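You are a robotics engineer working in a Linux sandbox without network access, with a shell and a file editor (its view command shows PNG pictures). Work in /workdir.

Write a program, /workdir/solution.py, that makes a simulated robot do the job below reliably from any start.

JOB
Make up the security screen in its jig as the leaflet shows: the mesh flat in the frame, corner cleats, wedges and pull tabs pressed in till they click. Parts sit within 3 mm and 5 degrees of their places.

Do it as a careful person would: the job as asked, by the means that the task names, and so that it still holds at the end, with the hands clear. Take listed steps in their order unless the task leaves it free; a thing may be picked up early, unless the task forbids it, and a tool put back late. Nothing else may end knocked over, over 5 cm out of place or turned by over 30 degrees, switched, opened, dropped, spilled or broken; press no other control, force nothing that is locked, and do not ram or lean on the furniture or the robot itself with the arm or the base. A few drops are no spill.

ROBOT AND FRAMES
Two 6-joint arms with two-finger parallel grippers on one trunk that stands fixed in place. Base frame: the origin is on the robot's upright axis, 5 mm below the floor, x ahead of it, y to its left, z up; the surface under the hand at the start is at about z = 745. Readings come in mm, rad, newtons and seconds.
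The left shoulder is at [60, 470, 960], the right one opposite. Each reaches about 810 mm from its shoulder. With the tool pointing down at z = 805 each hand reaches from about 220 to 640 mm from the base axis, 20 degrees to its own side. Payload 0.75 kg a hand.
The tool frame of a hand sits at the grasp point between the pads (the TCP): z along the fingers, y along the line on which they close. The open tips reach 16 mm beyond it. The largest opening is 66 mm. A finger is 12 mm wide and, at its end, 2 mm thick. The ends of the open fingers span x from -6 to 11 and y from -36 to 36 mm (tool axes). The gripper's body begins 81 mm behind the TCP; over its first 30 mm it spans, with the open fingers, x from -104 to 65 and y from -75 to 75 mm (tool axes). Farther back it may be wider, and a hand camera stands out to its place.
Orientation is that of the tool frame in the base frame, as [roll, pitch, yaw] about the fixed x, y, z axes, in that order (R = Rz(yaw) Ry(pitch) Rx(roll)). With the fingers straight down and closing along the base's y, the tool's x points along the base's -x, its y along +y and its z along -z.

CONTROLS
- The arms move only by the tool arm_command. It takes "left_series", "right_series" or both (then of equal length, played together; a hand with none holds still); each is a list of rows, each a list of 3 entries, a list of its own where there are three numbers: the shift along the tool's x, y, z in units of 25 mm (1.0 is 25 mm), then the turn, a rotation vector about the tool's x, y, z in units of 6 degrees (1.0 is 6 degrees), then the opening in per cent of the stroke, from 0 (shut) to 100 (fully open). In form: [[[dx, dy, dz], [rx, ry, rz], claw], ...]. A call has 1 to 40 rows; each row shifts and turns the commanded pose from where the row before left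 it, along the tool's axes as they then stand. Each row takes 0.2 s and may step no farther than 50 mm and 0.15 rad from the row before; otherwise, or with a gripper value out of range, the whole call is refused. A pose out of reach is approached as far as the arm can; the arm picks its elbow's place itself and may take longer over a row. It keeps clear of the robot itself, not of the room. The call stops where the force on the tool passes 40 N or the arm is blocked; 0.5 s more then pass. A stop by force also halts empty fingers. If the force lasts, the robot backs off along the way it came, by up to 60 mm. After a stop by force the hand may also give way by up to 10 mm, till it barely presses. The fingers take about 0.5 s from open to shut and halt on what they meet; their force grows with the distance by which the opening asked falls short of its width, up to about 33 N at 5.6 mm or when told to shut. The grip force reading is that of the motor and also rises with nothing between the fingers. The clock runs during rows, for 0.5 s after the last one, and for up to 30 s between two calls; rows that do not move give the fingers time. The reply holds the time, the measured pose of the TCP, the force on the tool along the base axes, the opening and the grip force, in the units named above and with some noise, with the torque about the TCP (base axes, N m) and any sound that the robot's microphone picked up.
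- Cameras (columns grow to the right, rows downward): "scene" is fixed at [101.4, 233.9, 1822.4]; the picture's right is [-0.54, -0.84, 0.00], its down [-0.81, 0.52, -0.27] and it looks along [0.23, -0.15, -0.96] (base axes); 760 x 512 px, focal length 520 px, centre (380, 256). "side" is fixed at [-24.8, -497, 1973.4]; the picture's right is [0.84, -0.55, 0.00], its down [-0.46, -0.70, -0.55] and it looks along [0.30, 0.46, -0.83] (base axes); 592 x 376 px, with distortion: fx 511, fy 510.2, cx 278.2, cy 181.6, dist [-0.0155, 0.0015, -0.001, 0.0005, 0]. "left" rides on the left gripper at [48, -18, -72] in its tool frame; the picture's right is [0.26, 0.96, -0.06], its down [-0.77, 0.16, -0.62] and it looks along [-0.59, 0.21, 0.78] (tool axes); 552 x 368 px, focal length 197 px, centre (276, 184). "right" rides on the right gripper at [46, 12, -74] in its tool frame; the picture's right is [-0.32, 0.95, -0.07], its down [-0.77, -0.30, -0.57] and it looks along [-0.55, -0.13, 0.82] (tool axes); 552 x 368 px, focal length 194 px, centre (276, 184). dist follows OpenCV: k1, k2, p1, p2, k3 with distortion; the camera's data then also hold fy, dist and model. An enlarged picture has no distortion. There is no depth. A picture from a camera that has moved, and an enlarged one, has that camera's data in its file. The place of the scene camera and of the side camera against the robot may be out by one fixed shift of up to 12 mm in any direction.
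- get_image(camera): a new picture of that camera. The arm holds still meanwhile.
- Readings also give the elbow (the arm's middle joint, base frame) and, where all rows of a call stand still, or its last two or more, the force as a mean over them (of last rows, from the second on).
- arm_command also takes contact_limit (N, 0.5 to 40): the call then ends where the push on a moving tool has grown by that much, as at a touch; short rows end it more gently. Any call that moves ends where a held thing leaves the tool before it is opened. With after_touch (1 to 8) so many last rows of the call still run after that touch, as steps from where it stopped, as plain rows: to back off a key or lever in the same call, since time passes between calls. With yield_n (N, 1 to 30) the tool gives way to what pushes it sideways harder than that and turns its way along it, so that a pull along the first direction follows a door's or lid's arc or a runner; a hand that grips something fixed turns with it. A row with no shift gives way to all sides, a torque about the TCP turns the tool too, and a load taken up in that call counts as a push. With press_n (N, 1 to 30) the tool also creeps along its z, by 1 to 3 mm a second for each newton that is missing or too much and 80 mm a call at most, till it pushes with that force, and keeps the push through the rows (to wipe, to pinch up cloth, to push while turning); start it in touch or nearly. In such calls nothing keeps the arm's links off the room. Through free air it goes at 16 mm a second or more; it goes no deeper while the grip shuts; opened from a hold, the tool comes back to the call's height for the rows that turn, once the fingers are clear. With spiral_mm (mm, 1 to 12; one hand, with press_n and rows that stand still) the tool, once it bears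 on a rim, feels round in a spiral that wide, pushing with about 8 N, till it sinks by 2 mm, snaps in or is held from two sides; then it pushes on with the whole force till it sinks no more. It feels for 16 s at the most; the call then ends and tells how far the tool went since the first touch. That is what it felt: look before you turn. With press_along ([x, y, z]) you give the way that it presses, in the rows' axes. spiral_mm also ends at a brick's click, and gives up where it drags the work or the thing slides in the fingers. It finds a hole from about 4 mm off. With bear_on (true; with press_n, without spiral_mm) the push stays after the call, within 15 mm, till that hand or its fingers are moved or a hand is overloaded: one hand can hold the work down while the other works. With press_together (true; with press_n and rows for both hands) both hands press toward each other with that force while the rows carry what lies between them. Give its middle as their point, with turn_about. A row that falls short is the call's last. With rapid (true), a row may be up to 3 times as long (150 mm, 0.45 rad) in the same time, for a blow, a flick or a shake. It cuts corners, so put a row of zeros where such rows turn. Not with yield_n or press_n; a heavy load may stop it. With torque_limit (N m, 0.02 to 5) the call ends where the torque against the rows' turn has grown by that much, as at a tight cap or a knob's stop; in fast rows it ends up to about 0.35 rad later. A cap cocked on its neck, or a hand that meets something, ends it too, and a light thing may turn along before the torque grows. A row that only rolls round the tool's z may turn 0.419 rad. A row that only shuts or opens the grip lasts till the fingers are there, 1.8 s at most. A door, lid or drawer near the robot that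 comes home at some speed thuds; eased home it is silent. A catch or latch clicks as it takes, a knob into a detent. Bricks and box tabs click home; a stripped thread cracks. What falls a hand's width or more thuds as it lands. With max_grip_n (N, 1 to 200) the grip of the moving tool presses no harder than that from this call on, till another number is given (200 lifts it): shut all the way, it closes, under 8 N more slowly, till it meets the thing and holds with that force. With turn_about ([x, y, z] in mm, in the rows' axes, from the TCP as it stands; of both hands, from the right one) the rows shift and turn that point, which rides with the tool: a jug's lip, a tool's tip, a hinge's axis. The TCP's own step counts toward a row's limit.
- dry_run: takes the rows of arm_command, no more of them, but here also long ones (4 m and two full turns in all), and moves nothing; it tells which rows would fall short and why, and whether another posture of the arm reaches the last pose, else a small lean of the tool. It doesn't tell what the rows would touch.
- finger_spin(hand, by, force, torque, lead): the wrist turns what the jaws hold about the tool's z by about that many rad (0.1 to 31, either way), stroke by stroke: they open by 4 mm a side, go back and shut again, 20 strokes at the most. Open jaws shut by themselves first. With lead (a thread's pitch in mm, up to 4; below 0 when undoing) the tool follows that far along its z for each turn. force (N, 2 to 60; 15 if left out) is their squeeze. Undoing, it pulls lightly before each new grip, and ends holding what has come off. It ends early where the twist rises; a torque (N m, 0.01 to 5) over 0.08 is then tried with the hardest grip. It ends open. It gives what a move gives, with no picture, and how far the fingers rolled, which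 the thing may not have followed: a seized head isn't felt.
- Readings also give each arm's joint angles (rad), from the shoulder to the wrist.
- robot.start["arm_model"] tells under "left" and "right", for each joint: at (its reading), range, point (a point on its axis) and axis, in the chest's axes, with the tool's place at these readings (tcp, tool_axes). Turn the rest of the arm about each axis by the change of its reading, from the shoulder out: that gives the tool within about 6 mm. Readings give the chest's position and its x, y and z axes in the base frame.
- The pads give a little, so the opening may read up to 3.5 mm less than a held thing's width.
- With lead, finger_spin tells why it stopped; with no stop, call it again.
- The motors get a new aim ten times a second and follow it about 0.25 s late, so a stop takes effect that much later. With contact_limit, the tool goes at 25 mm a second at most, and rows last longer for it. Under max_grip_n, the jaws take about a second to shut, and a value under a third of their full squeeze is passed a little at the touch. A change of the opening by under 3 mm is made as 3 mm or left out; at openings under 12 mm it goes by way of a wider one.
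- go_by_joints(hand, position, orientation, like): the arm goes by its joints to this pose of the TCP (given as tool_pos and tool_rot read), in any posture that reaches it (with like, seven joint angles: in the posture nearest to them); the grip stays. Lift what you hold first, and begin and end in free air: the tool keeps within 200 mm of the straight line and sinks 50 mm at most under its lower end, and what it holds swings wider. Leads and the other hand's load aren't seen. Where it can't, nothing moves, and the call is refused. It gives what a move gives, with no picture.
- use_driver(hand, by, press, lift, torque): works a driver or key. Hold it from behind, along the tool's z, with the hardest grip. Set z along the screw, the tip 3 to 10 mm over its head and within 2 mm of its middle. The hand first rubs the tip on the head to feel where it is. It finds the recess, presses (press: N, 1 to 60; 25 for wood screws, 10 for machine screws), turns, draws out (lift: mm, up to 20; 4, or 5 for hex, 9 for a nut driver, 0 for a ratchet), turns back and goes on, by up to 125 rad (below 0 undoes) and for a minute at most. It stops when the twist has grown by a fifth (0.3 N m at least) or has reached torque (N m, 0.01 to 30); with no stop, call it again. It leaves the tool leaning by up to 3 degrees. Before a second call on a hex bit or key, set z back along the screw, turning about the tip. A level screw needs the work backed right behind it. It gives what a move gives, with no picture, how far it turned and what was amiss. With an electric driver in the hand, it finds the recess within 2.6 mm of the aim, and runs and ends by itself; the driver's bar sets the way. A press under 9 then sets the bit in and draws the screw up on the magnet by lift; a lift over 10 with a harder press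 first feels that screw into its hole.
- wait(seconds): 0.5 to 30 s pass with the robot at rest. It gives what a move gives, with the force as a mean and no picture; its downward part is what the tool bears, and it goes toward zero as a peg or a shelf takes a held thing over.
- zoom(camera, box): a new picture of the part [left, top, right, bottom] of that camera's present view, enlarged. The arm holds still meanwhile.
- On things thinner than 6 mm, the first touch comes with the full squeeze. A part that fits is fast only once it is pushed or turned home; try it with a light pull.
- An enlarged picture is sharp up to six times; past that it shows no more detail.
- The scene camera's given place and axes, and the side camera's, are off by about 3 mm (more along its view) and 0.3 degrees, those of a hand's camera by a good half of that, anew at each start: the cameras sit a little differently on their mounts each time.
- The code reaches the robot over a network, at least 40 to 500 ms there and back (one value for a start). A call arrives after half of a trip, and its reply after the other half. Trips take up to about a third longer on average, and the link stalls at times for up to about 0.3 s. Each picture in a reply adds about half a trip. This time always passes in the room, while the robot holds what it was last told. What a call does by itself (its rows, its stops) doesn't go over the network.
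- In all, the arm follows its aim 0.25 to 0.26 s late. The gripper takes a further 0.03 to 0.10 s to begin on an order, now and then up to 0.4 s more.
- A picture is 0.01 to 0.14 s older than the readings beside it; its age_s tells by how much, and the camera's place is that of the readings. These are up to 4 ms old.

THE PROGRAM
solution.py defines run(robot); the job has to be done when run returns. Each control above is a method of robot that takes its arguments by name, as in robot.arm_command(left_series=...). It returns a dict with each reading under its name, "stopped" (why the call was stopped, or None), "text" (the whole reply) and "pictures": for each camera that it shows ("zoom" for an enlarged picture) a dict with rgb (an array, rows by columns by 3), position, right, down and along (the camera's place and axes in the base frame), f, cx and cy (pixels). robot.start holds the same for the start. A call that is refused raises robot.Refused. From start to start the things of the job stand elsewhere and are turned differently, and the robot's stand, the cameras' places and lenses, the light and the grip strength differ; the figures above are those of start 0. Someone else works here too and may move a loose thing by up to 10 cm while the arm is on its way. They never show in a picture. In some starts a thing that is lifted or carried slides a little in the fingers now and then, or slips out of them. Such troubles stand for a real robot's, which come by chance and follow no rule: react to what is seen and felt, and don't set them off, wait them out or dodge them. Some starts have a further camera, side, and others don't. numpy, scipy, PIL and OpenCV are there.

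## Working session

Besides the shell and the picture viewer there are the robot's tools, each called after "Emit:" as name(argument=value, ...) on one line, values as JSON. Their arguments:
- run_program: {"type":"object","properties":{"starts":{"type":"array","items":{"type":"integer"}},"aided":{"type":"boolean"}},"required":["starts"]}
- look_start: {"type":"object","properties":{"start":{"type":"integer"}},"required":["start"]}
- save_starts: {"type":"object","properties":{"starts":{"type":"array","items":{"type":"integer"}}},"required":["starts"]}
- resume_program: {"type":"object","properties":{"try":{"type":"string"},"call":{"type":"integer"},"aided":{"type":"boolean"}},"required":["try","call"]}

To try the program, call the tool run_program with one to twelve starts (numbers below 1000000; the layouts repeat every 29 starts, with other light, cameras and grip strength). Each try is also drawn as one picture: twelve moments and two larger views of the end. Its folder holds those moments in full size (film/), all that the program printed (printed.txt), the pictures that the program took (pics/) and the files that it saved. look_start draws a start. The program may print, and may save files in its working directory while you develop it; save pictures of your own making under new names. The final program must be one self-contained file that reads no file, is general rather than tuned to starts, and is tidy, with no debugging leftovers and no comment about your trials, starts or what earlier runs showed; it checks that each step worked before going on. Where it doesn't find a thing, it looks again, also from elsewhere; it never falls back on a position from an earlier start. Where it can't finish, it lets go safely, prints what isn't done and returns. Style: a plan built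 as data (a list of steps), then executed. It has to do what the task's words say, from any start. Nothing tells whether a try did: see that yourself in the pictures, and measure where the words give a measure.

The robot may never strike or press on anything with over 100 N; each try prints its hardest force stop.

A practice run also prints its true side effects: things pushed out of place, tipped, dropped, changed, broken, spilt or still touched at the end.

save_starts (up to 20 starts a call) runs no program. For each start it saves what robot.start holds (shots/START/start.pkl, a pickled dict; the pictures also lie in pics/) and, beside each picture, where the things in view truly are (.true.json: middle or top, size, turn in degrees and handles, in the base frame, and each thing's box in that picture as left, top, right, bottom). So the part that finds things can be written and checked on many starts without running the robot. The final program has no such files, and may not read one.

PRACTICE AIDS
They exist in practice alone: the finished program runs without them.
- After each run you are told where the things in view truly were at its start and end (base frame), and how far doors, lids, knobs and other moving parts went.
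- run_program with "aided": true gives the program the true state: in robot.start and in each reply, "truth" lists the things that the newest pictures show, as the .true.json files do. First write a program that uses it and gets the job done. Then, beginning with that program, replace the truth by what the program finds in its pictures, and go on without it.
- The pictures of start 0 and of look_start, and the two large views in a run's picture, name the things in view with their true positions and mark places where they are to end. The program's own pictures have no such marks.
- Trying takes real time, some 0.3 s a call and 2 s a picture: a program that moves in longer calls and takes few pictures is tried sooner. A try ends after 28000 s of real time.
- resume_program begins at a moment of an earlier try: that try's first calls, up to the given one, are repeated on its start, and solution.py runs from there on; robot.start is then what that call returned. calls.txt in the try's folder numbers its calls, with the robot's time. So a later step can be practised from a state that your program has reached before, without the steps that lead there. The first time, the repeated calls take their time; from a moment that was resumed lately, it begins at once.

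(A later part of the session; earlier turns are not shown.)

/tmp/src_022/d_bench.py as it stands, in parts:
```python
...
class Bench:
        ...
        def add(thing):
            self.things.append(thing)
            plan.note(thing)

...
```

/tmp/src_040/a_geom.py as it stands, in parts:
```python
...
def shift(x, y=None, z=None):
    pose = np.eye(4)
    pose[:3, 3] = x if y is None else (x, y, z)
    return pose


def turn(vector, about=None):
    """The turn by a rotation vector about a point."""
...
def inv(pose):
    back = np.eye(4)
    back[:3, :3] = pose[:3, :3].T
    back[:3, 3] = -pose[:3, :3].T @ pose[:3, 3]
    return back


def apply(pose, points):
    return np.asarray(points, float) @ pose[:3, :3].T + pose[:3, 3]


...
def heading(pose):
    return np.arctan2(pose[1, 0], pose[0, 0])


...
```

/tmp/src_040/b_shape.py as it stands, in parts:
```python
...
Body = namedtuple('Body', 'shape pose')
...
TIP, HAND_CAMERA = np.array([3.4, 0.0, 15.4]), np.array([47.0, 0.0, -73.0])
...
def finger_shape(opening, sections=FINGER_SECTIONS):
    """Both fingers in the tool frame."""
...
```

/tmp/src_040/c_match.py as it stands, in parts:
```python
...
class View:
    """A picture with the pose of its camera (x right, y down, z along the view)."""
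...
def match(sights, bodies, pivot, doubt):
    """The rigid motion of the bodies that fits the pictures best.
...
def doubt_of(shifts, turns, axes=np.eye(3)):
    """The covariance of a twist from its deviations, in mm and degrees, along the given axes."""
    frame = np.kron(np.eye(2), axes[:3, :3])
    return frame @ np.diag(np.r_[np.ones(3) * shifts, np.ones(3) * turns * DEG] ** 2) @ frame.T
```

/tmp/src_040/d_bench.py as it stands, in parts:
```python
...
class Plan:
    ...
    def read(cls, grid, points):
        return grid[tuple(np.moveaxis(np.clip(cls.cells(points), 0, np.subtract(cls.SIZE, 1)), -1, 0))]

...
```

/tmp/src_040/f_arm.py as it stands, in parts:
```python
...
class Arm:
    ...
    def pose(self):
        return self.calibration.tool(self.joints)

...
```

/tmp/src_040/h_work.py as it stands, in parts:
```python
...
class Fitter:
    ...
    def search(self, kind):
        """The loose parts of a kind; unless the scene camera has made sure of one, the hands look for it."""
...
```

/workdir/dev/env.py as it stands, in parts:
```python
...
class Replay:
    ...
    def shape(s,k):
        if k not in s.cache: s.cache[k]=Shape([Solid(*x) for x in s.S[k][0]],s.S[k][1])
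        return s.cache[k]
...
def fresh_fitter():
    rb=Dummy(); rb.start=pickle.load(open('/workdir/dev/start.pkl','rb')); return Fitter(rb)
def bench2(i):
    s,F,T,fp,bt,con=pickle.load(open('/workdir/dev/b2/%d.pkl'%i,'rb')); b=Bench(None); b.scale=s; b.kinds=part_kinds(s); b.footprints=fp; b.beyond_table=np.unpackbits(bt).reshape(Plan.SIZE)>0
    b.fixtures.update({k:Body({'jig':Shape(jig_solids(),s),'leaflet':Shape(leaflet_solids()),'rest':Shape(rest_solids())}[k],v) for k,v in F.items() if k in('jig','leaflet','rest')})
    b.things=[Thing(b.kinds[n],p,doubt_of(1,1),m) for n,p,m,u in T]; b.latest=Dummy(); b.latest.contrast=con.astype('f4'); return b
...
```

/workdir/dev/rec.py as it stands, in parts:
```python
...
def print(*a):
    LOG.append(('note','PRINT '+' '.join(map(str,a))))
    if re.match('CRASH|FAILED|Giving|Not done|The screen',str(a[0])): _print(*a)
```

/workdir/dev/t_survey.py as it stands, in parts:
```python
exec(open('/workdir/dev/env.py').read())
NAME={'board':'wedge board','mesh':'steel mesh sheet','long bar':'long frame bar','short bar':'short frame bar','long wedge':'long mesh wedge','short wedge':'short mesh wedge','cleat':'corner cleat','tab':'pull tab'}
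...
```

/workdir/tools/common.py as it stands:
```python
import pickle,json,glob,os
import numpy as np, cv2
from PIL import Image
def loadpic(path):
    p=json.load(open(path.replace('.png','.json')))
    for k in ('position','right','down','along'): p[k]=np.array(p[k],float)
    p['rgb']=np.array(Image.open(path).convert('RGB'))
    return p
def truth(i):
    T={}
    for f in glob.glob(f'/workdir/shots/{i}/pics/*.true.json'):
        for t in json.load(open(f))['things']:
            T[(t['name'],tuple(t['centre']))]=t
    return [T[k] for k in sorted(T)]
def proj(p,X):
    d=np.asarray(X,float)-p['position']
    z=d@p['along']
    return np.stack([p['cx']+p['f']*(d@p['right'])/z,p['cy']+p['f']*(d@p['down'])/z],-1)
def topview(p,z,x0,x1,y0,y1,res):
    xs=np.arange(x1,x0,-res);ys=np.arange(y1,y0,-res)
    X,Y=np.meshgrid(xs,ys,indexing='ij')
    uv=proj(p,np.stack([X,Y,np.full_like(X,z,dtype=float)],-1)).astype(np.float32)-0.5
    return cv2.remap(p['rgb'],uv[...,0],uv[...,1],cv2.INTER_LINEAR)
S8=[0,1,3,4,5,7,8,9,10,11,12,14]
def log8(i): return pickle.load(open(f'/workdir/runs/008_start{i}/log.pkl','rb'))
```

View /tmp/a.png

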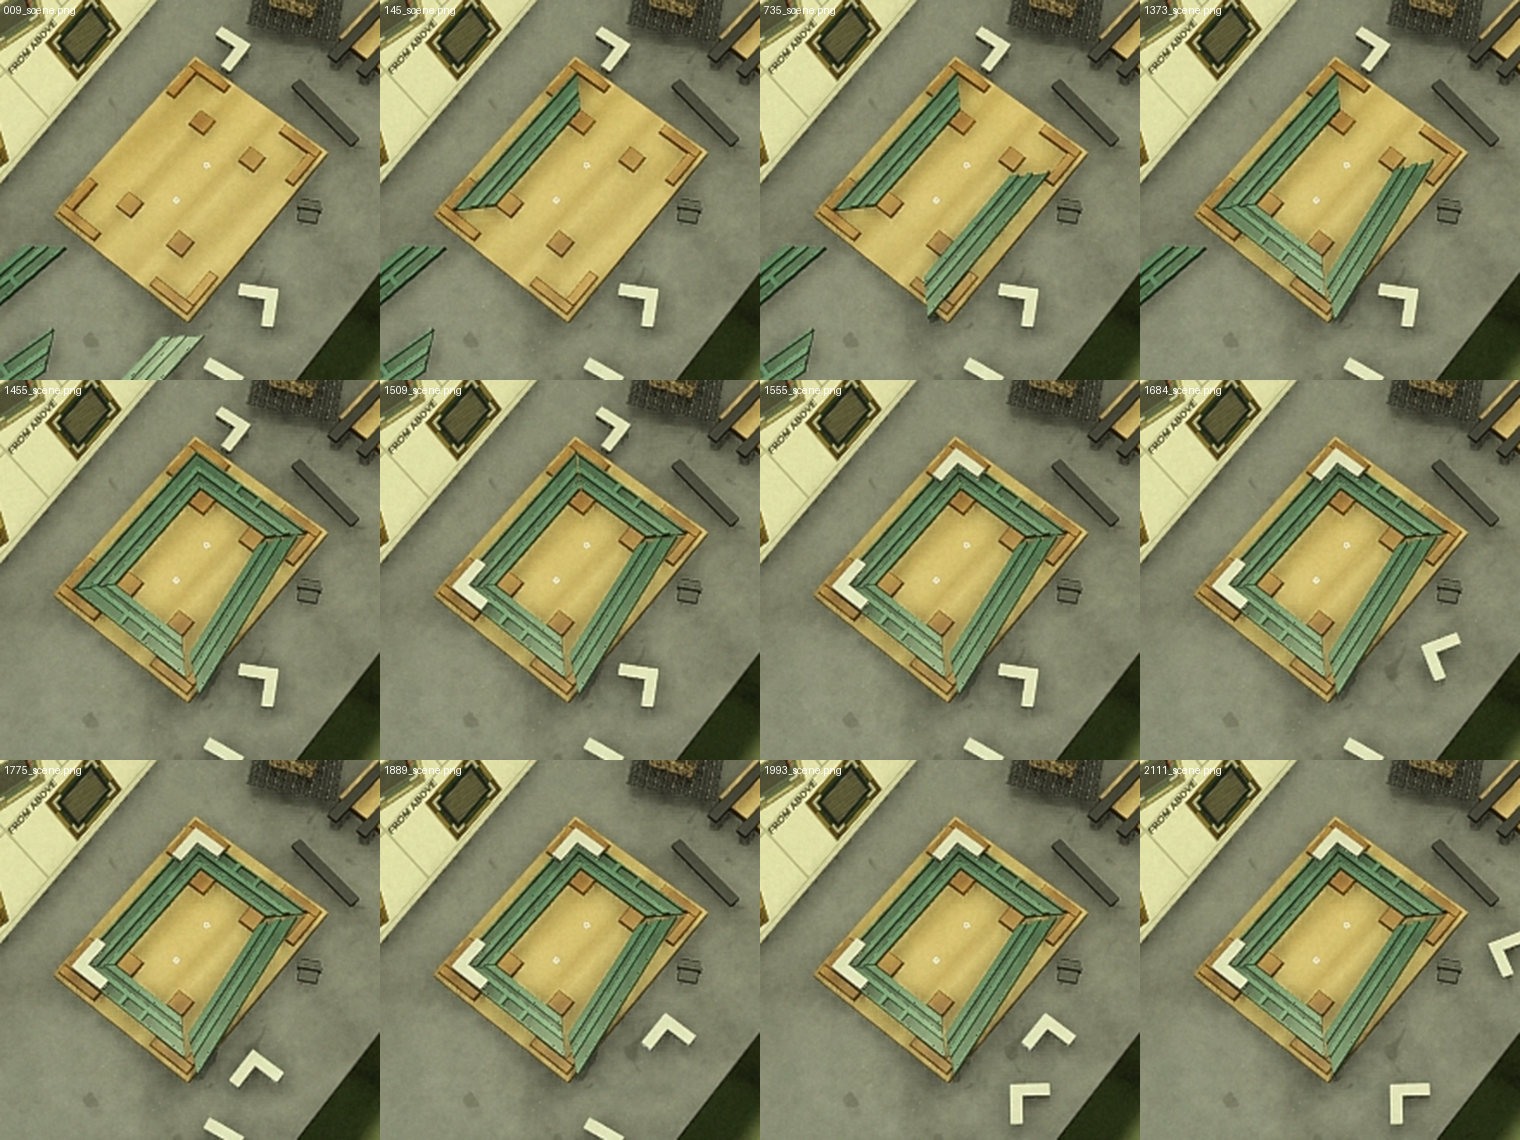

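```bash
cd /workdir; ls runs/042_start387/pics | grep png | sort -n | awk -F_ '$1>=145 && $1<=1455' | sed 's/.png//' | tr '\n' ' '; echo; awk '$1>=50 && $1<=330 {printf "%s:%s:%s ", $1,int($2),substr($4,1,2)}' runs/042_start387/calls.txt
```

```text
145_scene 148_left 150_left 156_left 158_left 170_left 174_left 178_left 183_left 186_left 188_left 191_left 198_left 201_left 206_right 224_right 227_right 243_right 247_right 262_right 265_right 267_right 272_right 275_right 282_right 284_right 290_right 294_right 296_right 307_right 310_right 323_right 327_right 339_right 341_right 345_right 352_right 354_right 360_right 364_right 370_right 373_right 375_right 390_right 392_right 405_right 409_right 421_right 423_right 427_right 433_right 435_right 438_right 444_right 447_right 449_right 468_right 470_right 484_right 488_right 500_right 502_right 504_right 509_right 512_right 519_right 525_right 528_right 530_right 543_right 545_right 558_right 560_right 573_right 576_right 578_right 584_right 586_right 588_right 594_right 597_right 599_right 614_right 616_right 634_right 637_right 653_right 655_right 658_right 663_right 665_right 668_right 674_right 681_right 684_right 686_right 700_right 702_right 719_right 721_right 733_right 735_scene 738_left 740_left 745_left 748_left 756_left 762_left 769_left 772_left 777_left 780_left 786_left 792_left 795_left 798_left 803_left 813_left 817_left 823_left 844_left 847_left 856_left 862_left 873_left 876_left 881_right 883_right 887_right 889_right 894_right 900_right 905_right 908_right 919_right 922_right 924_right 934_right 937_right 942_right 946_right 953_right 955_right 980_right 983_right 985_right 987_right 992_right 994_right 997_right 1000_right 1010_right 1014_right 1019_right 1025_right 1028_right 1040_right 1043_right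 1050_right 1056_right 1059_right 1065_right 1074_right 1077_right 1079_right 1081_right 1087_right 1089_right 1094_right 1098_right 1104_right 1106_right 1117_right 1120_right 1127_right 1134_right 1139_right 1146_right 1150_right 1174_right 1177_right 1183_right 1190_right 1197_right 1202_right 1211_right 1214_right 1216_right 1219_right 1224_right 1226_right 1229_right 1239_right 1242_right 1244_right 1257_right 1260_right 1263_right 1274_right 1277_right 1284_right 1286_right 1309_right 1312_right 1319_right 1321_right 1333_right 1336_right 1338_right 1342_right 1348_right 1350_right 1357_right 1359_right 1368_right 1371_right 1373_scene 1376_left 1378_left 1395_left 1398_left 1402_left 1404_left 1407_left 1415_right 1418_right 1423_right 1425_right 1431_right 1450_right 1453_right 1455_scene 
50:99:ar 51:101:ar 52:102:ar 53:103:ge 54:111:ar 55:111:ge 56:113:ar 57:114:ge 58:115:ar 59:116:ar 60:117:ar 61:118:ar 62:120:ar 63:125:ar 64:127:go 65:132:ar 66:133:ge 67:137:ar 68:137:ge 69:144:ar 70:144:ge 71:148:ar 72:149:ge 73:155:ar 74:156:ge 75:165:ar 76:167:ar 77:168:ge 78:170:ar 79:170:ge 80:172:ar 81:173:ar 82:175:ar 83:175:ge 84:180:ar 85:181:ge 86:183:ar 87:185:ar 88:187:ar 89:189:ar 90:191:ar 91:191:ge 92:194:ar 93:196:ar 94:198:ar 95:200:ar 96:202:ar 97:204:ar 98:204:ge 99:206:ar 100:208:ar 101:210:ar 102:212:ar 103:214:ar 104:215:ge 105:217:ar 106:219:ar 107:219:ge 108:221:ar 109:222:ar 110:224:ar 111:224:ge 112:226:ar 113:227:ar 114:228:ge 115:235:ar 116:235:ge 117:236:go 118:241:ar 119:242:ge 120:244:ar 121:244:ge 122:246:ar 123:248:ar 124:250:ar 125:251:ar 126:251:ge 127:257:ar 128:257:ge 129:260:ar 130:262:ar 131:264:ar 132:266:ar 133:268:ar 134:270:ar 135:272:ar 136:274:ar 137:276:ar 138:276:ge 139:279:ar 140:281:ar 141:283:ar 142:283:ge 143:285:ar 144:287:ar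 145:288:ar 146:289:ge 147:291:ar 148:292:ar 149:293:ar 150:294:ge 151:296:ar 152:297:ar 153:298:ge 154:300:ar 155:300:ge 156:302:ar 157:304:ar 158:304:ge 159:306:ar 160:307:ar 161:308:ar 162:309:ar 163:310:ar 164:311:ge 165:313:ar 166:314:ar 167:315:ge 168:323:ar 169:324:go 170:332:ar 171:332:ge 172:334:ar 173:336:ar 174:338:ar 175:340:ar 176:342:ar 177:344:ar 178:345:ar 179:346:ar 180:347:ar 181:348:ar 182:349:ar 183:350:ar 184:351:ar 185:352:ar 186:354:ar 187:355:ar 188:356:ge 189:362:ar 190:362:ge 191:364:ar 192:365:ar 193:366:ar 194:367:ar 195:369:ar 196:370:ar 197:371:ar 198:372:ar 199:373:ar 200:374:ar 201:375:ar 202:376:ar 203:377:ar 204:379:ar 205:380:ar 206:381:ge 207:391:ar 208:393:ar 209:394:ge 210:396:ar 211:398:ar 212:399:ar 213:400:ar 214:401:ar 215:402:ar 216:403:ar 217:404:ar 218:405:ar 219:406:ar 220:407:ar 221:409:ar 222:410:ar 223:412:ar 224:412:ge 225:421:ar 226:421:ge 227:423:ar 228:424:ge 229:426:ar 230:428:ar 231:429:ar 232:431:ar 233:431:ge 234:434:ar 235:434:ge 236:437:ar 237:439:ar 238:441:ar 239:443:ar 240:445:ar 241:447:ar 242:447:ge 243:450:ar 244:450:ge 245:452:ar 246:453:ar 247:454:ar 248:455:ar 249:457:ar 250:457:ge 251:459:ar 252:460:ar 253:461:ge 254:465:ar 255:465:ge 256:467:ar 257:468:ar 258:469:ar 259:470:ar 260:471:ar 261:472:ar 262:473:ar 263:475:ar 264:476:ar 265:478:ar 266:478:ge 267:484:ar 268:484:ge 269:486:ar 270:487:ar 271:488:ar 272:489:ar 273:490:ar 274:491:ar 275:492:ar 276:493:ar 277:494:ar 278:495:ar 279:497:ar 280:498:ar 281:499:ge 282:509:ar 283:511:ar 284:512:ge 285:514:ar 286:515:ar 287:516:ar 288:517:ar 289:518:ar 290:519:ar 291:520:ar 292:521:ar 293:522:ar 294:524:ar 295:525:ar 296:526:ge 297:534:ar 298:535:ge 299:537:ar 300:539:ar 301:539:ge 302:541:ar 303:543:ar 304:545:ar 305:546:ar 306:548:ar 307:549:ar 308:550:ge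 309:553:ar 310:553:ge 311:555:ar 312:557:ar 313:559:ar 314:561:ar 315:563:ar 316:564:ge 317:566:ar 318:568:ar 319:568:ge 320:570:ar 321:571:ar 322:572:ar 323:573:ar 324:575:ar 325:575:ge 326:577:ar 327:578:ar 328:579:ge 329:583:ar 330:583:ge 
```

```bash
cd /workdir && cat > tools/sheet.py <<'EOF'
import sys,glob,os
from PIL import Image, ImageDraw
run=sys.argv[1]; fs=[glob.glob(f'/workdir/runs/{run}/pics/{int(n):03d}_*.png')[0] for n in sys.argv[2:]]
s=Image.new('RGB',(3*510,((len(fs)+2)//3)*340))
for k,f in enumerate(fs):
    i=Image.open(f).resize((510,340),Image.LANCZOS); ImageDraw.Draw(i).text((4,4),os.path.basename(f)); s.paste(i,((k%3)*510,(k//3)*340))
s.save('/tmp/a.png')
EOF
python3 tools/sheet.py 042_start387 170 174 178 191 198 201 206 224 227 262 272 733
```

```text
(no output)
```

View /tmp/a.png

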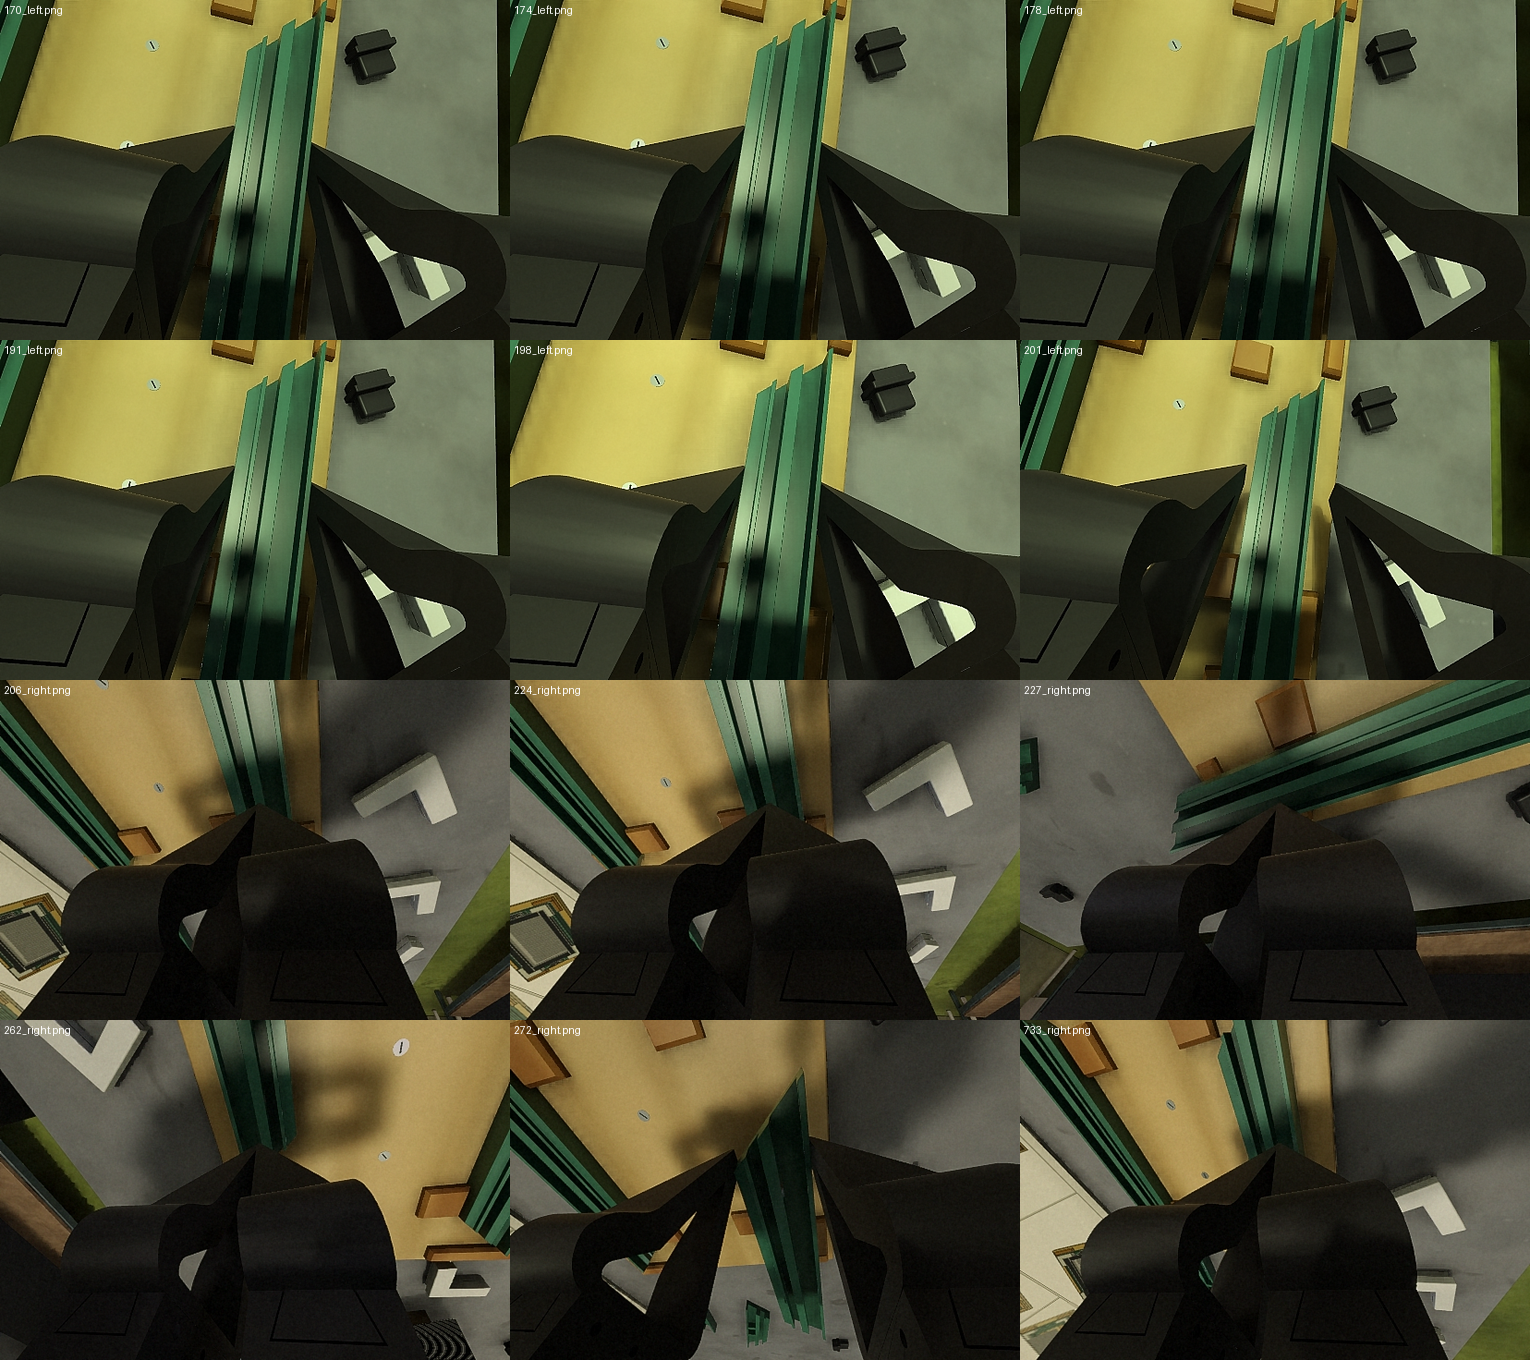

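```bash
cd /workdir && python3 tools/sheet.py 042_start387 9 145 148 150 156 158; ls runs/042_start387/film; cat dev/env.py | head -120
```

```text
00_0s.png
01_156s.png
02_569s.png
03_879s.png
04_1603s.png
05_2287s.png
06_2838s.png
07_3391s.png
08_4143s.png
09_4676s.png
10_5455s.png
11_6063s.png
import sys,glob,pickle,time,os
os.environ.setdefault('OMP_NUM_THREADS','1');os.environ.setdefault('OPENBLAS_NUM_THREADS','1')
sys.path.insert(0,'/workdir/tools')
from common import loadpic,log8,S8,truth,Image
for f in sorted(glob.glob('/workdir/src/*.py')): exec(compile(open(f).read(),f,'exec'))
np.set_printoptions(linewidth=200,suppress=True,precision=2)
def overlay(view,bodies,others=(),g=0.7,im=None,col=(0,255,255)):
    if im is None: im=np.ascontiguousarray((255*(view.rgb/255.)**g).astype('uint8'))
    e=visible_edges(view,bodies,list(others))
    if len(e.points)==0: return im
    pl,ev=edge_peaks(view,e,3,2); ok=((abs(pl)<1.2*e.blur[:,None])&(ev>.3)).any(1)
    for u,o in zip(view.project(e.points)[0],ok): cv2.circle(im,(int(u[0]*16),int(u[1]*16)),12,col if o else (255,0,0),-1,cv2.LINE_AA,4)
    return im
def sheet(ims,cols=3,w=480,out='/tmp/a.png'):
    h=int(w*ims[0].shape[0]/ims[0].shape[1]); ims=[cv2.resize(i,(w,h),interpolation=cv2.INTER_AREA) for i in ims]
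    while len(ims)%cols: ims.append(ims[0]*0)
    Image.fromarray(np.vstack([np.hstack(ims[k:k+cols]) for k in range(0,len(ims),cols)])).save(out)
def label(im,t): cv2.putText(im,t,(4,16),0,.55,(0,0,0),3);cv2.putText(im,t,(4,16),0,.55,(255,255,0),1); return im
def readpose(s,h):
    T=shift(np.array(s[h+'_tool_pos'],float));T[:3,:3]=Rotation.from_euler('xyz',s[h+'_tool_rot']).as_matrix();return T
class FakeScene:
    def __init__(s,i):
        L=log8(i); s.L=L
        s.full=[l for l in L if l[0]=='pic' and l[2]=='full'][0]; s.truth=pickle.load(open('/workdir/dev/truth%d.pkl'%i,'rb')); s.full=s.full[4]
        T=[l[1]['rgb'].astype('f4') for l in L if l[0]=='tile']; F=cv2.resize(s.full['rgb'].astype('f4'),(2280,1536))
        for k in range(9):
            r=F[k//3*512:][:512,k%3*760:][:,:760]; T[k]=T[k]*np.median((r+1)/(T[k]+1))
        s.big=np.vstack([np.hstack(T[k:k+3]) for k in(0,3,6)]); s.n=0
    def get_image(s,camera): return {'pictures':{'scene':s.full}}
    def zoom(s,camera,box):
        s.n+=1; l,t,r,b=box; k=760/(r-l); p=dict(s.full); p.update(f=p['f']*k,cx=(p['cx']-l)*k,cy=(p['cy']-t)*k)
        M=np.array([[3/k,0,3*l+1.5/k-.5],[0,3/k,3*t+1.5/k-.5]])
        p['rgb']=np.clip(cv2.warpAffine(s.big,M,(760,512),flags=cv2.WARP_INVERSE_MAP|cv2.INTER_CUBIC),0,255).astype('u1')
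        return {'pictures':{'zoom':p}}
def loadbench(i):
    s,F,T=pickle.load(open('/workdir/dev/bench/bench%d.pkl'%i,'rb')); b=Bench(None); b.scale=s; b.kinds=part_kinds(s)
    b.fixtures.update({k:Body({'jig':Shape(jig_solids(),s),'leaflet':Shape(leaflet_solids()),'rest':Shape(rest_solids())}[k],v) for k,v in F.items() if k in('jig','leaflet','rest')})
    b.things=[Thing(b.kinds[n],p,doubt_of(1,1)) for n,p in T if abs(p[1,3])<590 or p[1,3]>0]; b.footprints=np.vstack([apply(p,s.corners) for s,p in [b.fixtures['jig']]+[t.body for t in b.things]]); return b
def topmap(b,extra=(),k=0.36):
    im=np.full((int(760*k),int(1400*k),3),235,'u1'); P=lambda p:np.c_[(700-p[:,1])*k,(900-p[:,0])*k].round().astype('i4')
    for s in SHOULDERS.values():
        for r in (590,700): cv2.circle(im,tuple(int(v) for v in P(s[None])[0]),int(r*k),(150,150,255),1,cv2.LINE_AA)
    for shape,pose in sorted([*b.bodies(),*extra],key=lambda o:o.pose[2,3]):
        cv2.fillConvexPoly(im,cv2.convexHull(P(apply(pose,shape.corners))),[int(c*.85) for c in shape.colours[0]],cv2.LINE_AA)
    return im
def loadlog(r): return pickle.load(open('/workdir/runs/%s/log.pkl'%r,'rb'))
def logpic(L,n):
    c=[l for l in L if l[0]=='call' and l[1]==n][0]; p=dict(list(c[4]['pictures'].values())[0]); p['rgb']=cv2.imdecode(p['rgb'],1); return p
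def picnums(L,a,b): return [l[1] for l in L if l[0]=='call' and a<=l[1]<=b and l[2] in('get_image','zoom') and isinstance(l[4],dict)]
def bright(p,g=.7): return np.ascontiguousarray((255*(p['rgb']/255.)**g).astype('u1'))
class Replay:
    def __init__(s,r):
        s.L=loadlog(r); s.S=[l[1] for l in s.L if l[0]=='shapes'][0]; s.cache={}; s.M=[]; n=0
        for l in s.L:
            if l[0]=='call': n=l[1]
            if l[0]=='match': s.M.append((n,l))
    def shape(s,k):
        if k not in s.cache: s.cache[k]=Shape([Solid(*x) for x in s.S[k][0]],s.S[k][1])
        return s.cache[k]
    def B(s,bs): return [Body(s.shape(k),p.astype(float)) for k,p in bs]
    def args(s,l):
        sights,bodies,pivot,doubt=l[5]; out=[]
        for n,w,pose,o in sights:
            v=View(logpic(s.L,n),pose); out.append((v.woven(w[0]) if w else v,s.B(o)))
        return out,s.B(bodies),pivot,doubt
    def pick(s,who,a=0,b=1e9): return [(n,l) for n,l in s.M if a<=n<=b and re.search(who,l[1])]
    def draw(s,n,l,again=False,k=0,filt=False):
        sights,bodies,pivot,doubt=s.args(l)
        if again: m=match(sights,bodies,pivot,doubt); M,sh=m.motion,m.share
        else: M,sh=twisted(np.eye(4),l[4],pivot),l[2]
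        v,o=sights[k]
        return label(overlay(v,[Body(b.shape,M@b.pose) for b in bodies],o,im=np.ascontiguousarray((v.smooth*1.5).clip(0,255).astype('u1')) if filt else None),'%d %s %.2f'%(n,l[1],sh))
class Dummy: pass
def state_at(r,n,L=None):
    """Fitter as saved at the last step end before call n."""
    L=L or loadlog(r); k=0; blob=None
    for l in L:
        if l[0]=='call': k=l[1]
        if l[0]=='state' and k<=n: blob=l[1]
    rb=Dummy(); rb.start=dict([l[1] for l in L if l[0]=='start'][0]); rb.start['pictures']={k:{**p,'rgb':cv2.imdecode(p['rgb'],1)} for k,p in rb.start['pictures'].items()}
    f=Fitter(rb); src=open('/workdir/dev/dbg.py').read(); exec(src[src.index('def load_state'):src.index('RESUME=')],globals()); load_state(f,blob); return f
def scenes(L): return [l[1] for l in L if l[0]=='call' and l[2]=='get_image' and l[3]['camera']=='scene']
class LogScene:
    """Serves a logged scene picture and the logged zooms that followed it."""
    def __init__(s,L,n):
        s.full=logpic(L,n); s.z=[]; s.hit=s.n=0
        for l in L:
            if l[0]=='call' and l[1]==n: s.truth=l[4].get('truth')
            if l[0]=='call' and l[1]>n:
                if l[2]!='zoom': break
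                s.z.append((np.array(l[3]['box']),logpic(L,l[1])))
    def get_image(s,camera): return {'pictures':{'scene':s.full}}
    def zoom(s,camera,box):
        s.n+=1; l,t,r,b=box; m=.12*(r-l); C=[(B[2]-B[0],k) for k,(B,p) in enumerate(s.z) if B[0]<l+1.5*m and B[1]<t+m and B[2]>r-1.5*m and B[3]>b-m]
        if C: s.hit+=1; return {'pictures':{'zoom':s.z[min(C)[1]][1]}}
        k=760/(r-l); p=dict(s.full); p.update(f=p['f']*k,cx=(p['cx']-l)*k,cy=(p['cy']-t)*k)
        p['rgb']=cv2.warpAffine(p['rgb'],np.array([[1/k,0,l+.5/k-.5],[0,1/k,t+.5/k-.5]]),(760,512),flags=cv2.WARP_INVERSE_MAP|cv2.INTER_CUBIC)
        return {'pictures':{'zoom':p}}
class DirScene(LogScene):
    """Serves a scene picture of a plain try, and the zooms that followed it."""
    def __init__(s,r,n):
        d='/workdir/runs/%s/pics/'%r; s.full=loadpic(d+'%03d_scene.png'%n); s.z=[]; s.hit=s.n=0; k=n+1
        while os.path.exists(d+'%03d_zoom.png'%k):
            p=loadpic(d+'%03d_zoom.png'%k); m=p['f']/s.full['f']; l,t=s.full['cx']-p['cx']/m,s.full['cy']-p['cy']/m; h,w=p['rgb'].shape[:2]
            s.z.append((np.array([l,t,l+w/m,t+h/m]),p)); k+=1
def dirscenes(r): return sorted(int(os.path.basename(f).split('_')[0]) for f in glob.glob('/workdir/runs/%s/pics/*_scene.png'%r))
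def fresh_fitter():
    rb=Dummy(); rb.start=pickle.load(open('/workdir/dev/start.pkl','rb')); return Fitter(rb)
def bench2(i):
    s,F,T,fp,bt,con=pickle.load(open('/workdir/dev/b2/%d.pkl'%i,'rb')); b=Bench(None); b.scale=s; b.kinds=part_kinds(s); b.footprints=fp; b.beyond_table=np.unpackbits(bt).reshape(Plan.SIZE)>0
    b.fixtures.update({k:Body({'jig':Shape(jig_solids(),s),'leaflet':Shape(leaflet_solids()),'rest':Shape(rest_solids())}[k],v) for k,v in F.items() if k in('jig','leaflet','rest')})
    b.things=[Thing(b.kinds[n],p,doubt_of(1,1),m) for n,p,m,u in T]; b.latest=Dummy(); b.latest.contrast=con.astype('f4'); return b
def seat_for(b,step): return b.jig@shift((b.scale-1)*step.place[:3,3])@step.place
def staged(k,n):
    """The first-survey bench of layout k with the first n steps done."""
    b=bench2(k)
    for s in PLAN[:n]:
        L=b.loose(s.kind)
        if L: b.things.remove(L[0])
        t=Thing(b.kinds[s.kind],seat_for(b,s),doubt_of(1,1)); t.seated=True; b.things.append(t)
```

View /tmp/a.png

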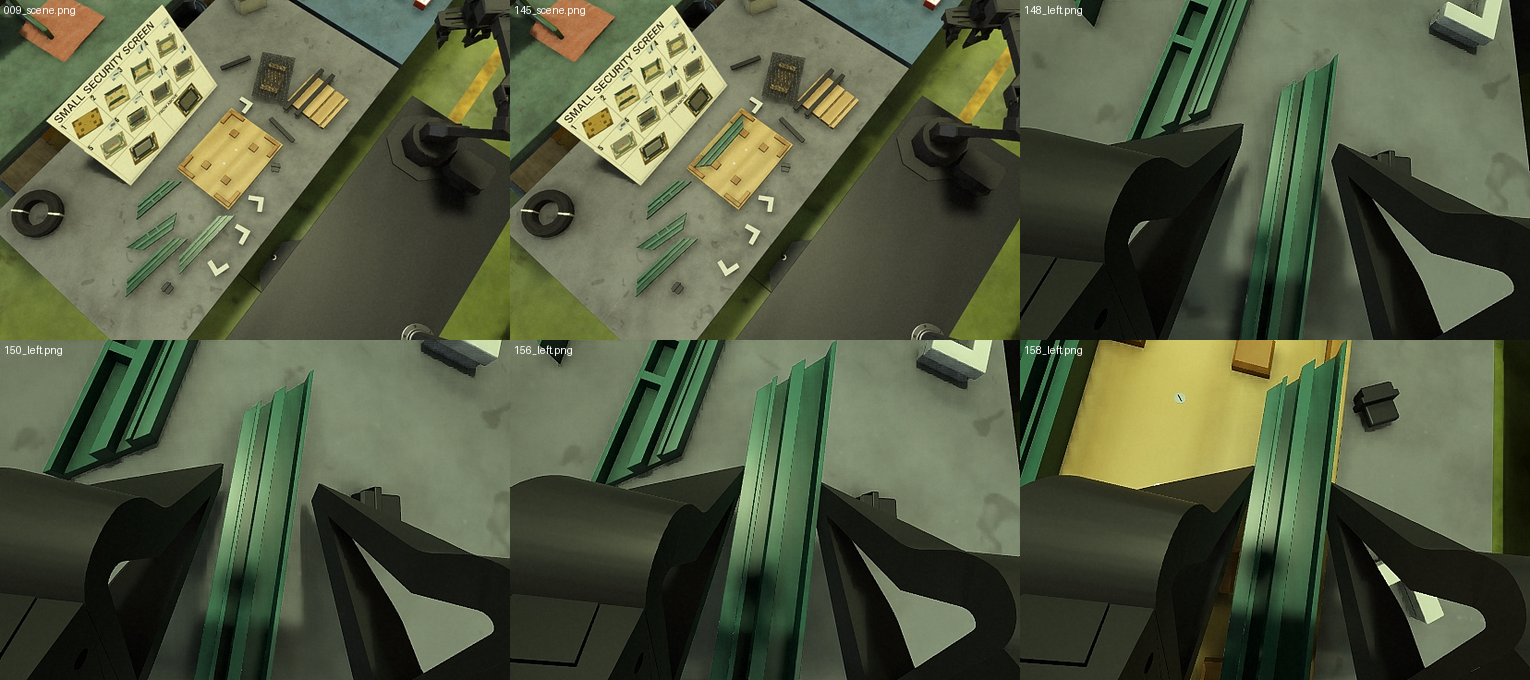

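```bash
cd /workdir && ls -la runs/*/log.pkl | awk '{printf "%s:%d ", $9,$5/1e6}' | sed 's/runs.//g; s/.log.pkl//g'; echo; sed -n 1,120p src/e_kin.py
```

```text
003_start0:8 004_start0:0 007_start0:1 008_start0:32 008_start1:21 008_start10:21 008_start11:21 008_start12:21 008_start14:21 008_start3:21 008_start4:21 008_start5:32 008_start7:32 008_start8:21 008_start9:21 009_start0:0 010_start0:0 011_start0:25 012_start0:2 012_start1:2 012_start3:2 013_start0:18 014_start1:34 016_start9:35 018_start7:35 021_start3:37 029_start158:0 030_start158:23 031_start158:36 035_start222:14 
# ---------------------------------------------------------------- kinematics

UPPER_ARM, CRANK, FOREARM, HAND = 305.85, 0.196, 300.0, 199.75
JOINT_LOW = np.array([-2.9, -1.7, 0.25, -2.9, 0.2, -2.9])
JOINT_HIGH = np.array([2.9, 1.168, 2.64, 2.9, 2.09, 2.9])
DOWN = np.diag([-1.0, 1, -1, 1])
PLINTH_CORNER = (160, 590, 819)
HAND_BALLS = np.array([(x, side * y, z, radius) for side in SIDES for x, y, z, radius in (
    (1, 38, -41, 49), (4, 35, -86, 62), (9, 22, -90, 68), (-103, 19, -117, 35), (0, 0, -160, 65))])


def chain(side, joints):
    """The tool pose, and the twist about the tool's origin that each joint makes."""
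    pose, origins, axes = shift(SHOULDERS[side]), [], []
    angles = joints + np.array([0, CRANK, -CRANK, 0, 0, 0])
    for angle, axis, length in zip(angles, (Z, Y, Y, Z, Y, Z), (0, UPPER_ARM, FOREARM, 0, 0, HAND)):
        origins.append(pose[:3, 3])
        axes.append(pose[:3, :3] @ axis)
        pose = pose @ turn(angle * axis) @ shift(length * Z)
    return pose, np.c_[np.cross(axes, pose[:3, 3] - origins), axes].T


def joints_of(side, poses):
    """The joint angles for one or many tool poses; the elbow is straight where they are out of reach."""
    wrist = poses[..., :3, 3] - HAND * poses[..., :3, 2] - SHOULDERS[side]
    x, y, z = np.moveaxis(wrist, -1, 0)
    cosine = (x * x + y * y + z * z - UPPER_ARM ** 2 - FOREARM ** 2) / (2 * UPPER_ARM * FOREARM)
    waist, bend = np.arctan2(y, x), np.arccos(np.clip(cosine, -1, 1))
    lean = np.arctan2(np.hypot(x, y), z) - np.arctan2(FOREARM * np.sin(bend), UPPER_ARM + FOREARM * np.cos(bend))
    forearm = Rotation.from_euler('ZY', np.stack([waist, lean + bend], -1)).as_matrix()
    hand = np.swapaxes(forearm, -1, -2) @ poses[..., :3, :3]
    return np.stack([waist, lean - CRANK, bend + CRANK, np.arctan2(hand[..., 1, 2], hand[..., 0, 2]),
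                     np.arccos(np.clip(hand[..., 2, 2], -1, 1)), np.arctan2(hand[..., 2, 1], -hand[..., 2, 0])], -1)


def plinth_room(side, joints):
    """How far the hand is from where the robot would hold it back from its plinth, for many sets of joint angles."""
    waist, shoulder, elbow = joints.T[:3]
    upper, fore = (Rotation.from_euler('ZY', np.c_[waist, shoulder + bend]) for bend in (CRANK, elbow))
    wrist = SHOULDERS[side] + upper.apply(UPPER_ARM * Z) + fore.apply(FOREARM * Z)
    hand = fore.as_matrix() @ Rotation.from_euler('ZYZ', joints[:, 3:]).as_matrix()
    centres = wrist[:, None] + (HAND_BALLS[:, :3] + HAND * Z) @ hand.transpose(0, 2, 1)
    return (np.linalg.norm(np.maximum(np.abs(centres) - PLINTH_CORNER, 0), axis=2) - HAND_BALLS[:, 3]).min(1)


class Calibration:
    """Where the tool and its camera truly are for given joint readings; it learns from each picture."""
    OFFSETS, SAG, BASE, SCALE, CAMERA = slice(0, 6), slice(6, 10), slice(10, 16), 16, slice(17, 23)
    DOUBTS = np.r_[0.012, 0.012, 0.012, 0.04, 0.04, 0.05, 0.005, 0.005, 0.012, 0.005,
                   [8.0] * 3, [0.005] * 3, 0.006, [1.6] * 3, [0.003] * 3]
    ANCHOR = np.array([480.0, 0.0, 760.0])

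    def __init__(self, side, mount):
        self.side, self.mount = side, mount
        self.values, self.covariance = np.zeros_like(self.DOUBTS), np.diag(self.DOUBTS ** 2)
        self.last_place = self.ANCHOR

    def errors(self, joints, values):
        """True joint angles less their readings."""
        _, shoulder, elbow, roll, pitch, _ = np.moveaxis(joints, -1, 0)
        fore = np.sin(shoulder + elbow)
        loads = (np.sin(shoulder + CRANK), fore, -fore * np.sin(roll) * np.sin(pitch),
                 fore * np.cos(roll) * np.cos(pitch) + np.cos(shoulder + elbow) * np.sin(pitch))
        errors = np.zeros_like(joints) + values[self.OFFSETS]
        errors[..., 1:5] += np.stack(loads, -1) * values[self.SAG]
        return errors

    def base(self, values):
        return twisted(np.eye(4), values[self.BASE], self.ANCHOR)

    def in_world(self, pose, values):
        return self.base(values) @ shift((pose[:3, 3] - self.ANCHOR) * values[self.SCALE]) @ pose

    def tool(self, joints):
        return self.in_world(chain(self.side, joints + self.errors(joints, self.values))[0], self.values)

    def camera_in_tool(self, values):
        return twisted(self.mount, values[self.CAMERA])

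    def camera(self, joints, values):
        tool = chain(self.side, joints + self.errors(joints, values))[0]
        return self.in_world(tool @ self.camera_in_tool(values), values)

    def joints(self, poses):
        """The readings at which the tool truly has these poses."""
        poses = inv(self.base(self.values)) @ poses
        poses[..., :3, 3] = self.ANCHOR + (poses[..., :3, 3] - self.ANCHOR) / (1 + self.values[self.SCALE])
        true = joints_of(self.side, poses)
        return true - self.errors(true - self.values[self.OFFSETS], self.values)

    def rates(self, camera, pivot):
        """The twist of a camera pose, given as a function of the values, for a change of each value."""
        pose, steps = camera(self.values), np.diag(self.DOUBTS * 0.01)
        return np.array([twist_between(pose, camera(self.values + step), pivot) / step.sum() for step in steps]).T

    def wander(self, place):
        """The scene camera's map is not quite true to scale, so it holds less well far from the last look."""
        self.covariance[self.BASE, self.BASE] += doubt_of(0.003 * np.linalg.norm(place - self.last_place), 0)
        self.last_place = place

    def learn(self, view, camera, pivot, landmarks, others, play=doubt_of(0.25, 0.08), least=0.45):
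        """Corrects the values and the view's pose by where the landmarks show, given the play that they have.

        The match that is returned holds the motion that remains for the landmarks; it is None if they don't show.
        """
        rates = self.rates(camera, pivot)
        doubt = 2 * rates @ self.covariance @ rates.T + play + doubt_of(0.7, 0.25)
        before = view.pose = camera(self.values)
        found = match([(view, others)], landmarks, pivot, doubt)
        if found.share < least or found.count < 15:
            return None
        seen = -twist_between(np.eye(4), found.motion, pivot)
        damping = np.linalg.inv(np.eye(6) + 0.2 * found.information @ play) * 0.2
        pull = damping @ (found.information + np.linalg.inv(doubt)) @ seen
        self.covariance = np.linalg.inv(np.linalg.inv(self.covariance) + rates.T @ damping @ found.information @ rates)
        self.values = self.values + self.covariance @ rates.T @ pull
        view.pose = camera(self.values)
        return found._replace(motion=view.pose @ inv(before) @ found.motion)
```

```bash
cd /workdir && cat > dev/mk_slid.py <<'EOF'
exec(open('/workdir/dev/env.py').read())
import json
out=[]
for d in sorted(glob.glob('/workdir/runs/04[012]_start*'))[int(sys.argv[1])::2]:
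    r=os.path.basename(d); b=bench2(int(r.split('start')[1])%29)
    fs=sorted(glob.glob(d+'/pics/*.png'),key=lambda f:int(os.path.basename(f).split('_')[0]))
    f0=fresh_fitter(); mounts={a.side:a.calibration.mount for a in f0.arms}; used=set()
    for f in fs:
        side=f[:-4].split('_')[-1]
        if side not in mounts: continue
        c=json.load(open(f[:-3]+'json')); T=shift(np.array(c['position'])); T[:3,:3]=np.array([c['right'],c['down'],c['along']]).T
        tool=T@inv(mounts[side]); tip=apply(tool,TIP)
        for t in b.things:
            if t in used or not re.search('bar|wedge',t.kind.name): continue
            q=(tip-t.middle)@turn(heading(t.pose)*Z)[:3,:3]
            if abs(q[0])<t.kind.shape.high[0]+15 and abs(q[1])<28 and 10<q[2]<65:
                used.add(t); v=View(loadpic(f)); w=(36 if 'bar' in t.kind.name else 16)*b.scale+11
                fing=Body(finger_shape(round(w)),v.told@inv(mounts[side]))
                m=match([(v,[])],[fing],apply(fing.pose,TIP),doubt_of(4,3)); fing=Body(fing.shape,m.motion@fing.pose)
                piv=apply(t.pose,t.kind.shape.middle+q[0]*X*np.sign((turn(heading(t.pose)*Z)[:3,0]@t.pose[:3,0])))
                m=match([(v,[fing])],[t.body],piv,doubt_of((9,9,6),3))
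                v.pose=inv(m.motion)@v.pose; fing=Body(fing.shape,inv(m.motion)@fing.pose)
                out.append((r,f,t.kind.name,b.things.index(t),v.pose,round(w),fing.pose,m.share))
pickle.dump(out,open('/tmp/slid%s.pkl'%sys.argv[1],'wb')); print(len(out),np.percentile([o[-1] for o in out],(5,25,50,75)))
EOF
time (python3 dev/mk_slid.py 0 & python3 dev/mk_slid.py 1; wait)
```

```text
Traceback (most recent call last):
  File "/workdir/dev/mk_slid.py", line 5, in <module>
    r=os.path.basename(d); b=bench2(int(r.split('start')[1])%29)
                             ~~~~~~^^^^^^^^^^^^^^^^^^^^^^^^^^^^^
  File "<string>", line 110, in bench2
FileNotFoundError: [Errno 2] No such file or directory: '/workdir/dev/b2/27.pkl'
Traceback (most recent call last):
  File "/workdir/dev/mk_slid.py", line 5, in <module>
    r=os.path.basename(d); b=bench2(int(r.split('start')[1])%29)
                             ~~~~~~^^^^^^^^^^^^^^^^^^^^^^^^^^^^^
  File "<string>", line 110, in bench2
FileNotFoundError: [Errno 2] No such file or directory: '/workdir/dev/b2/28.pkl'

real	0m38.725s
user	1m6.550s
sys	0m5.185s
```

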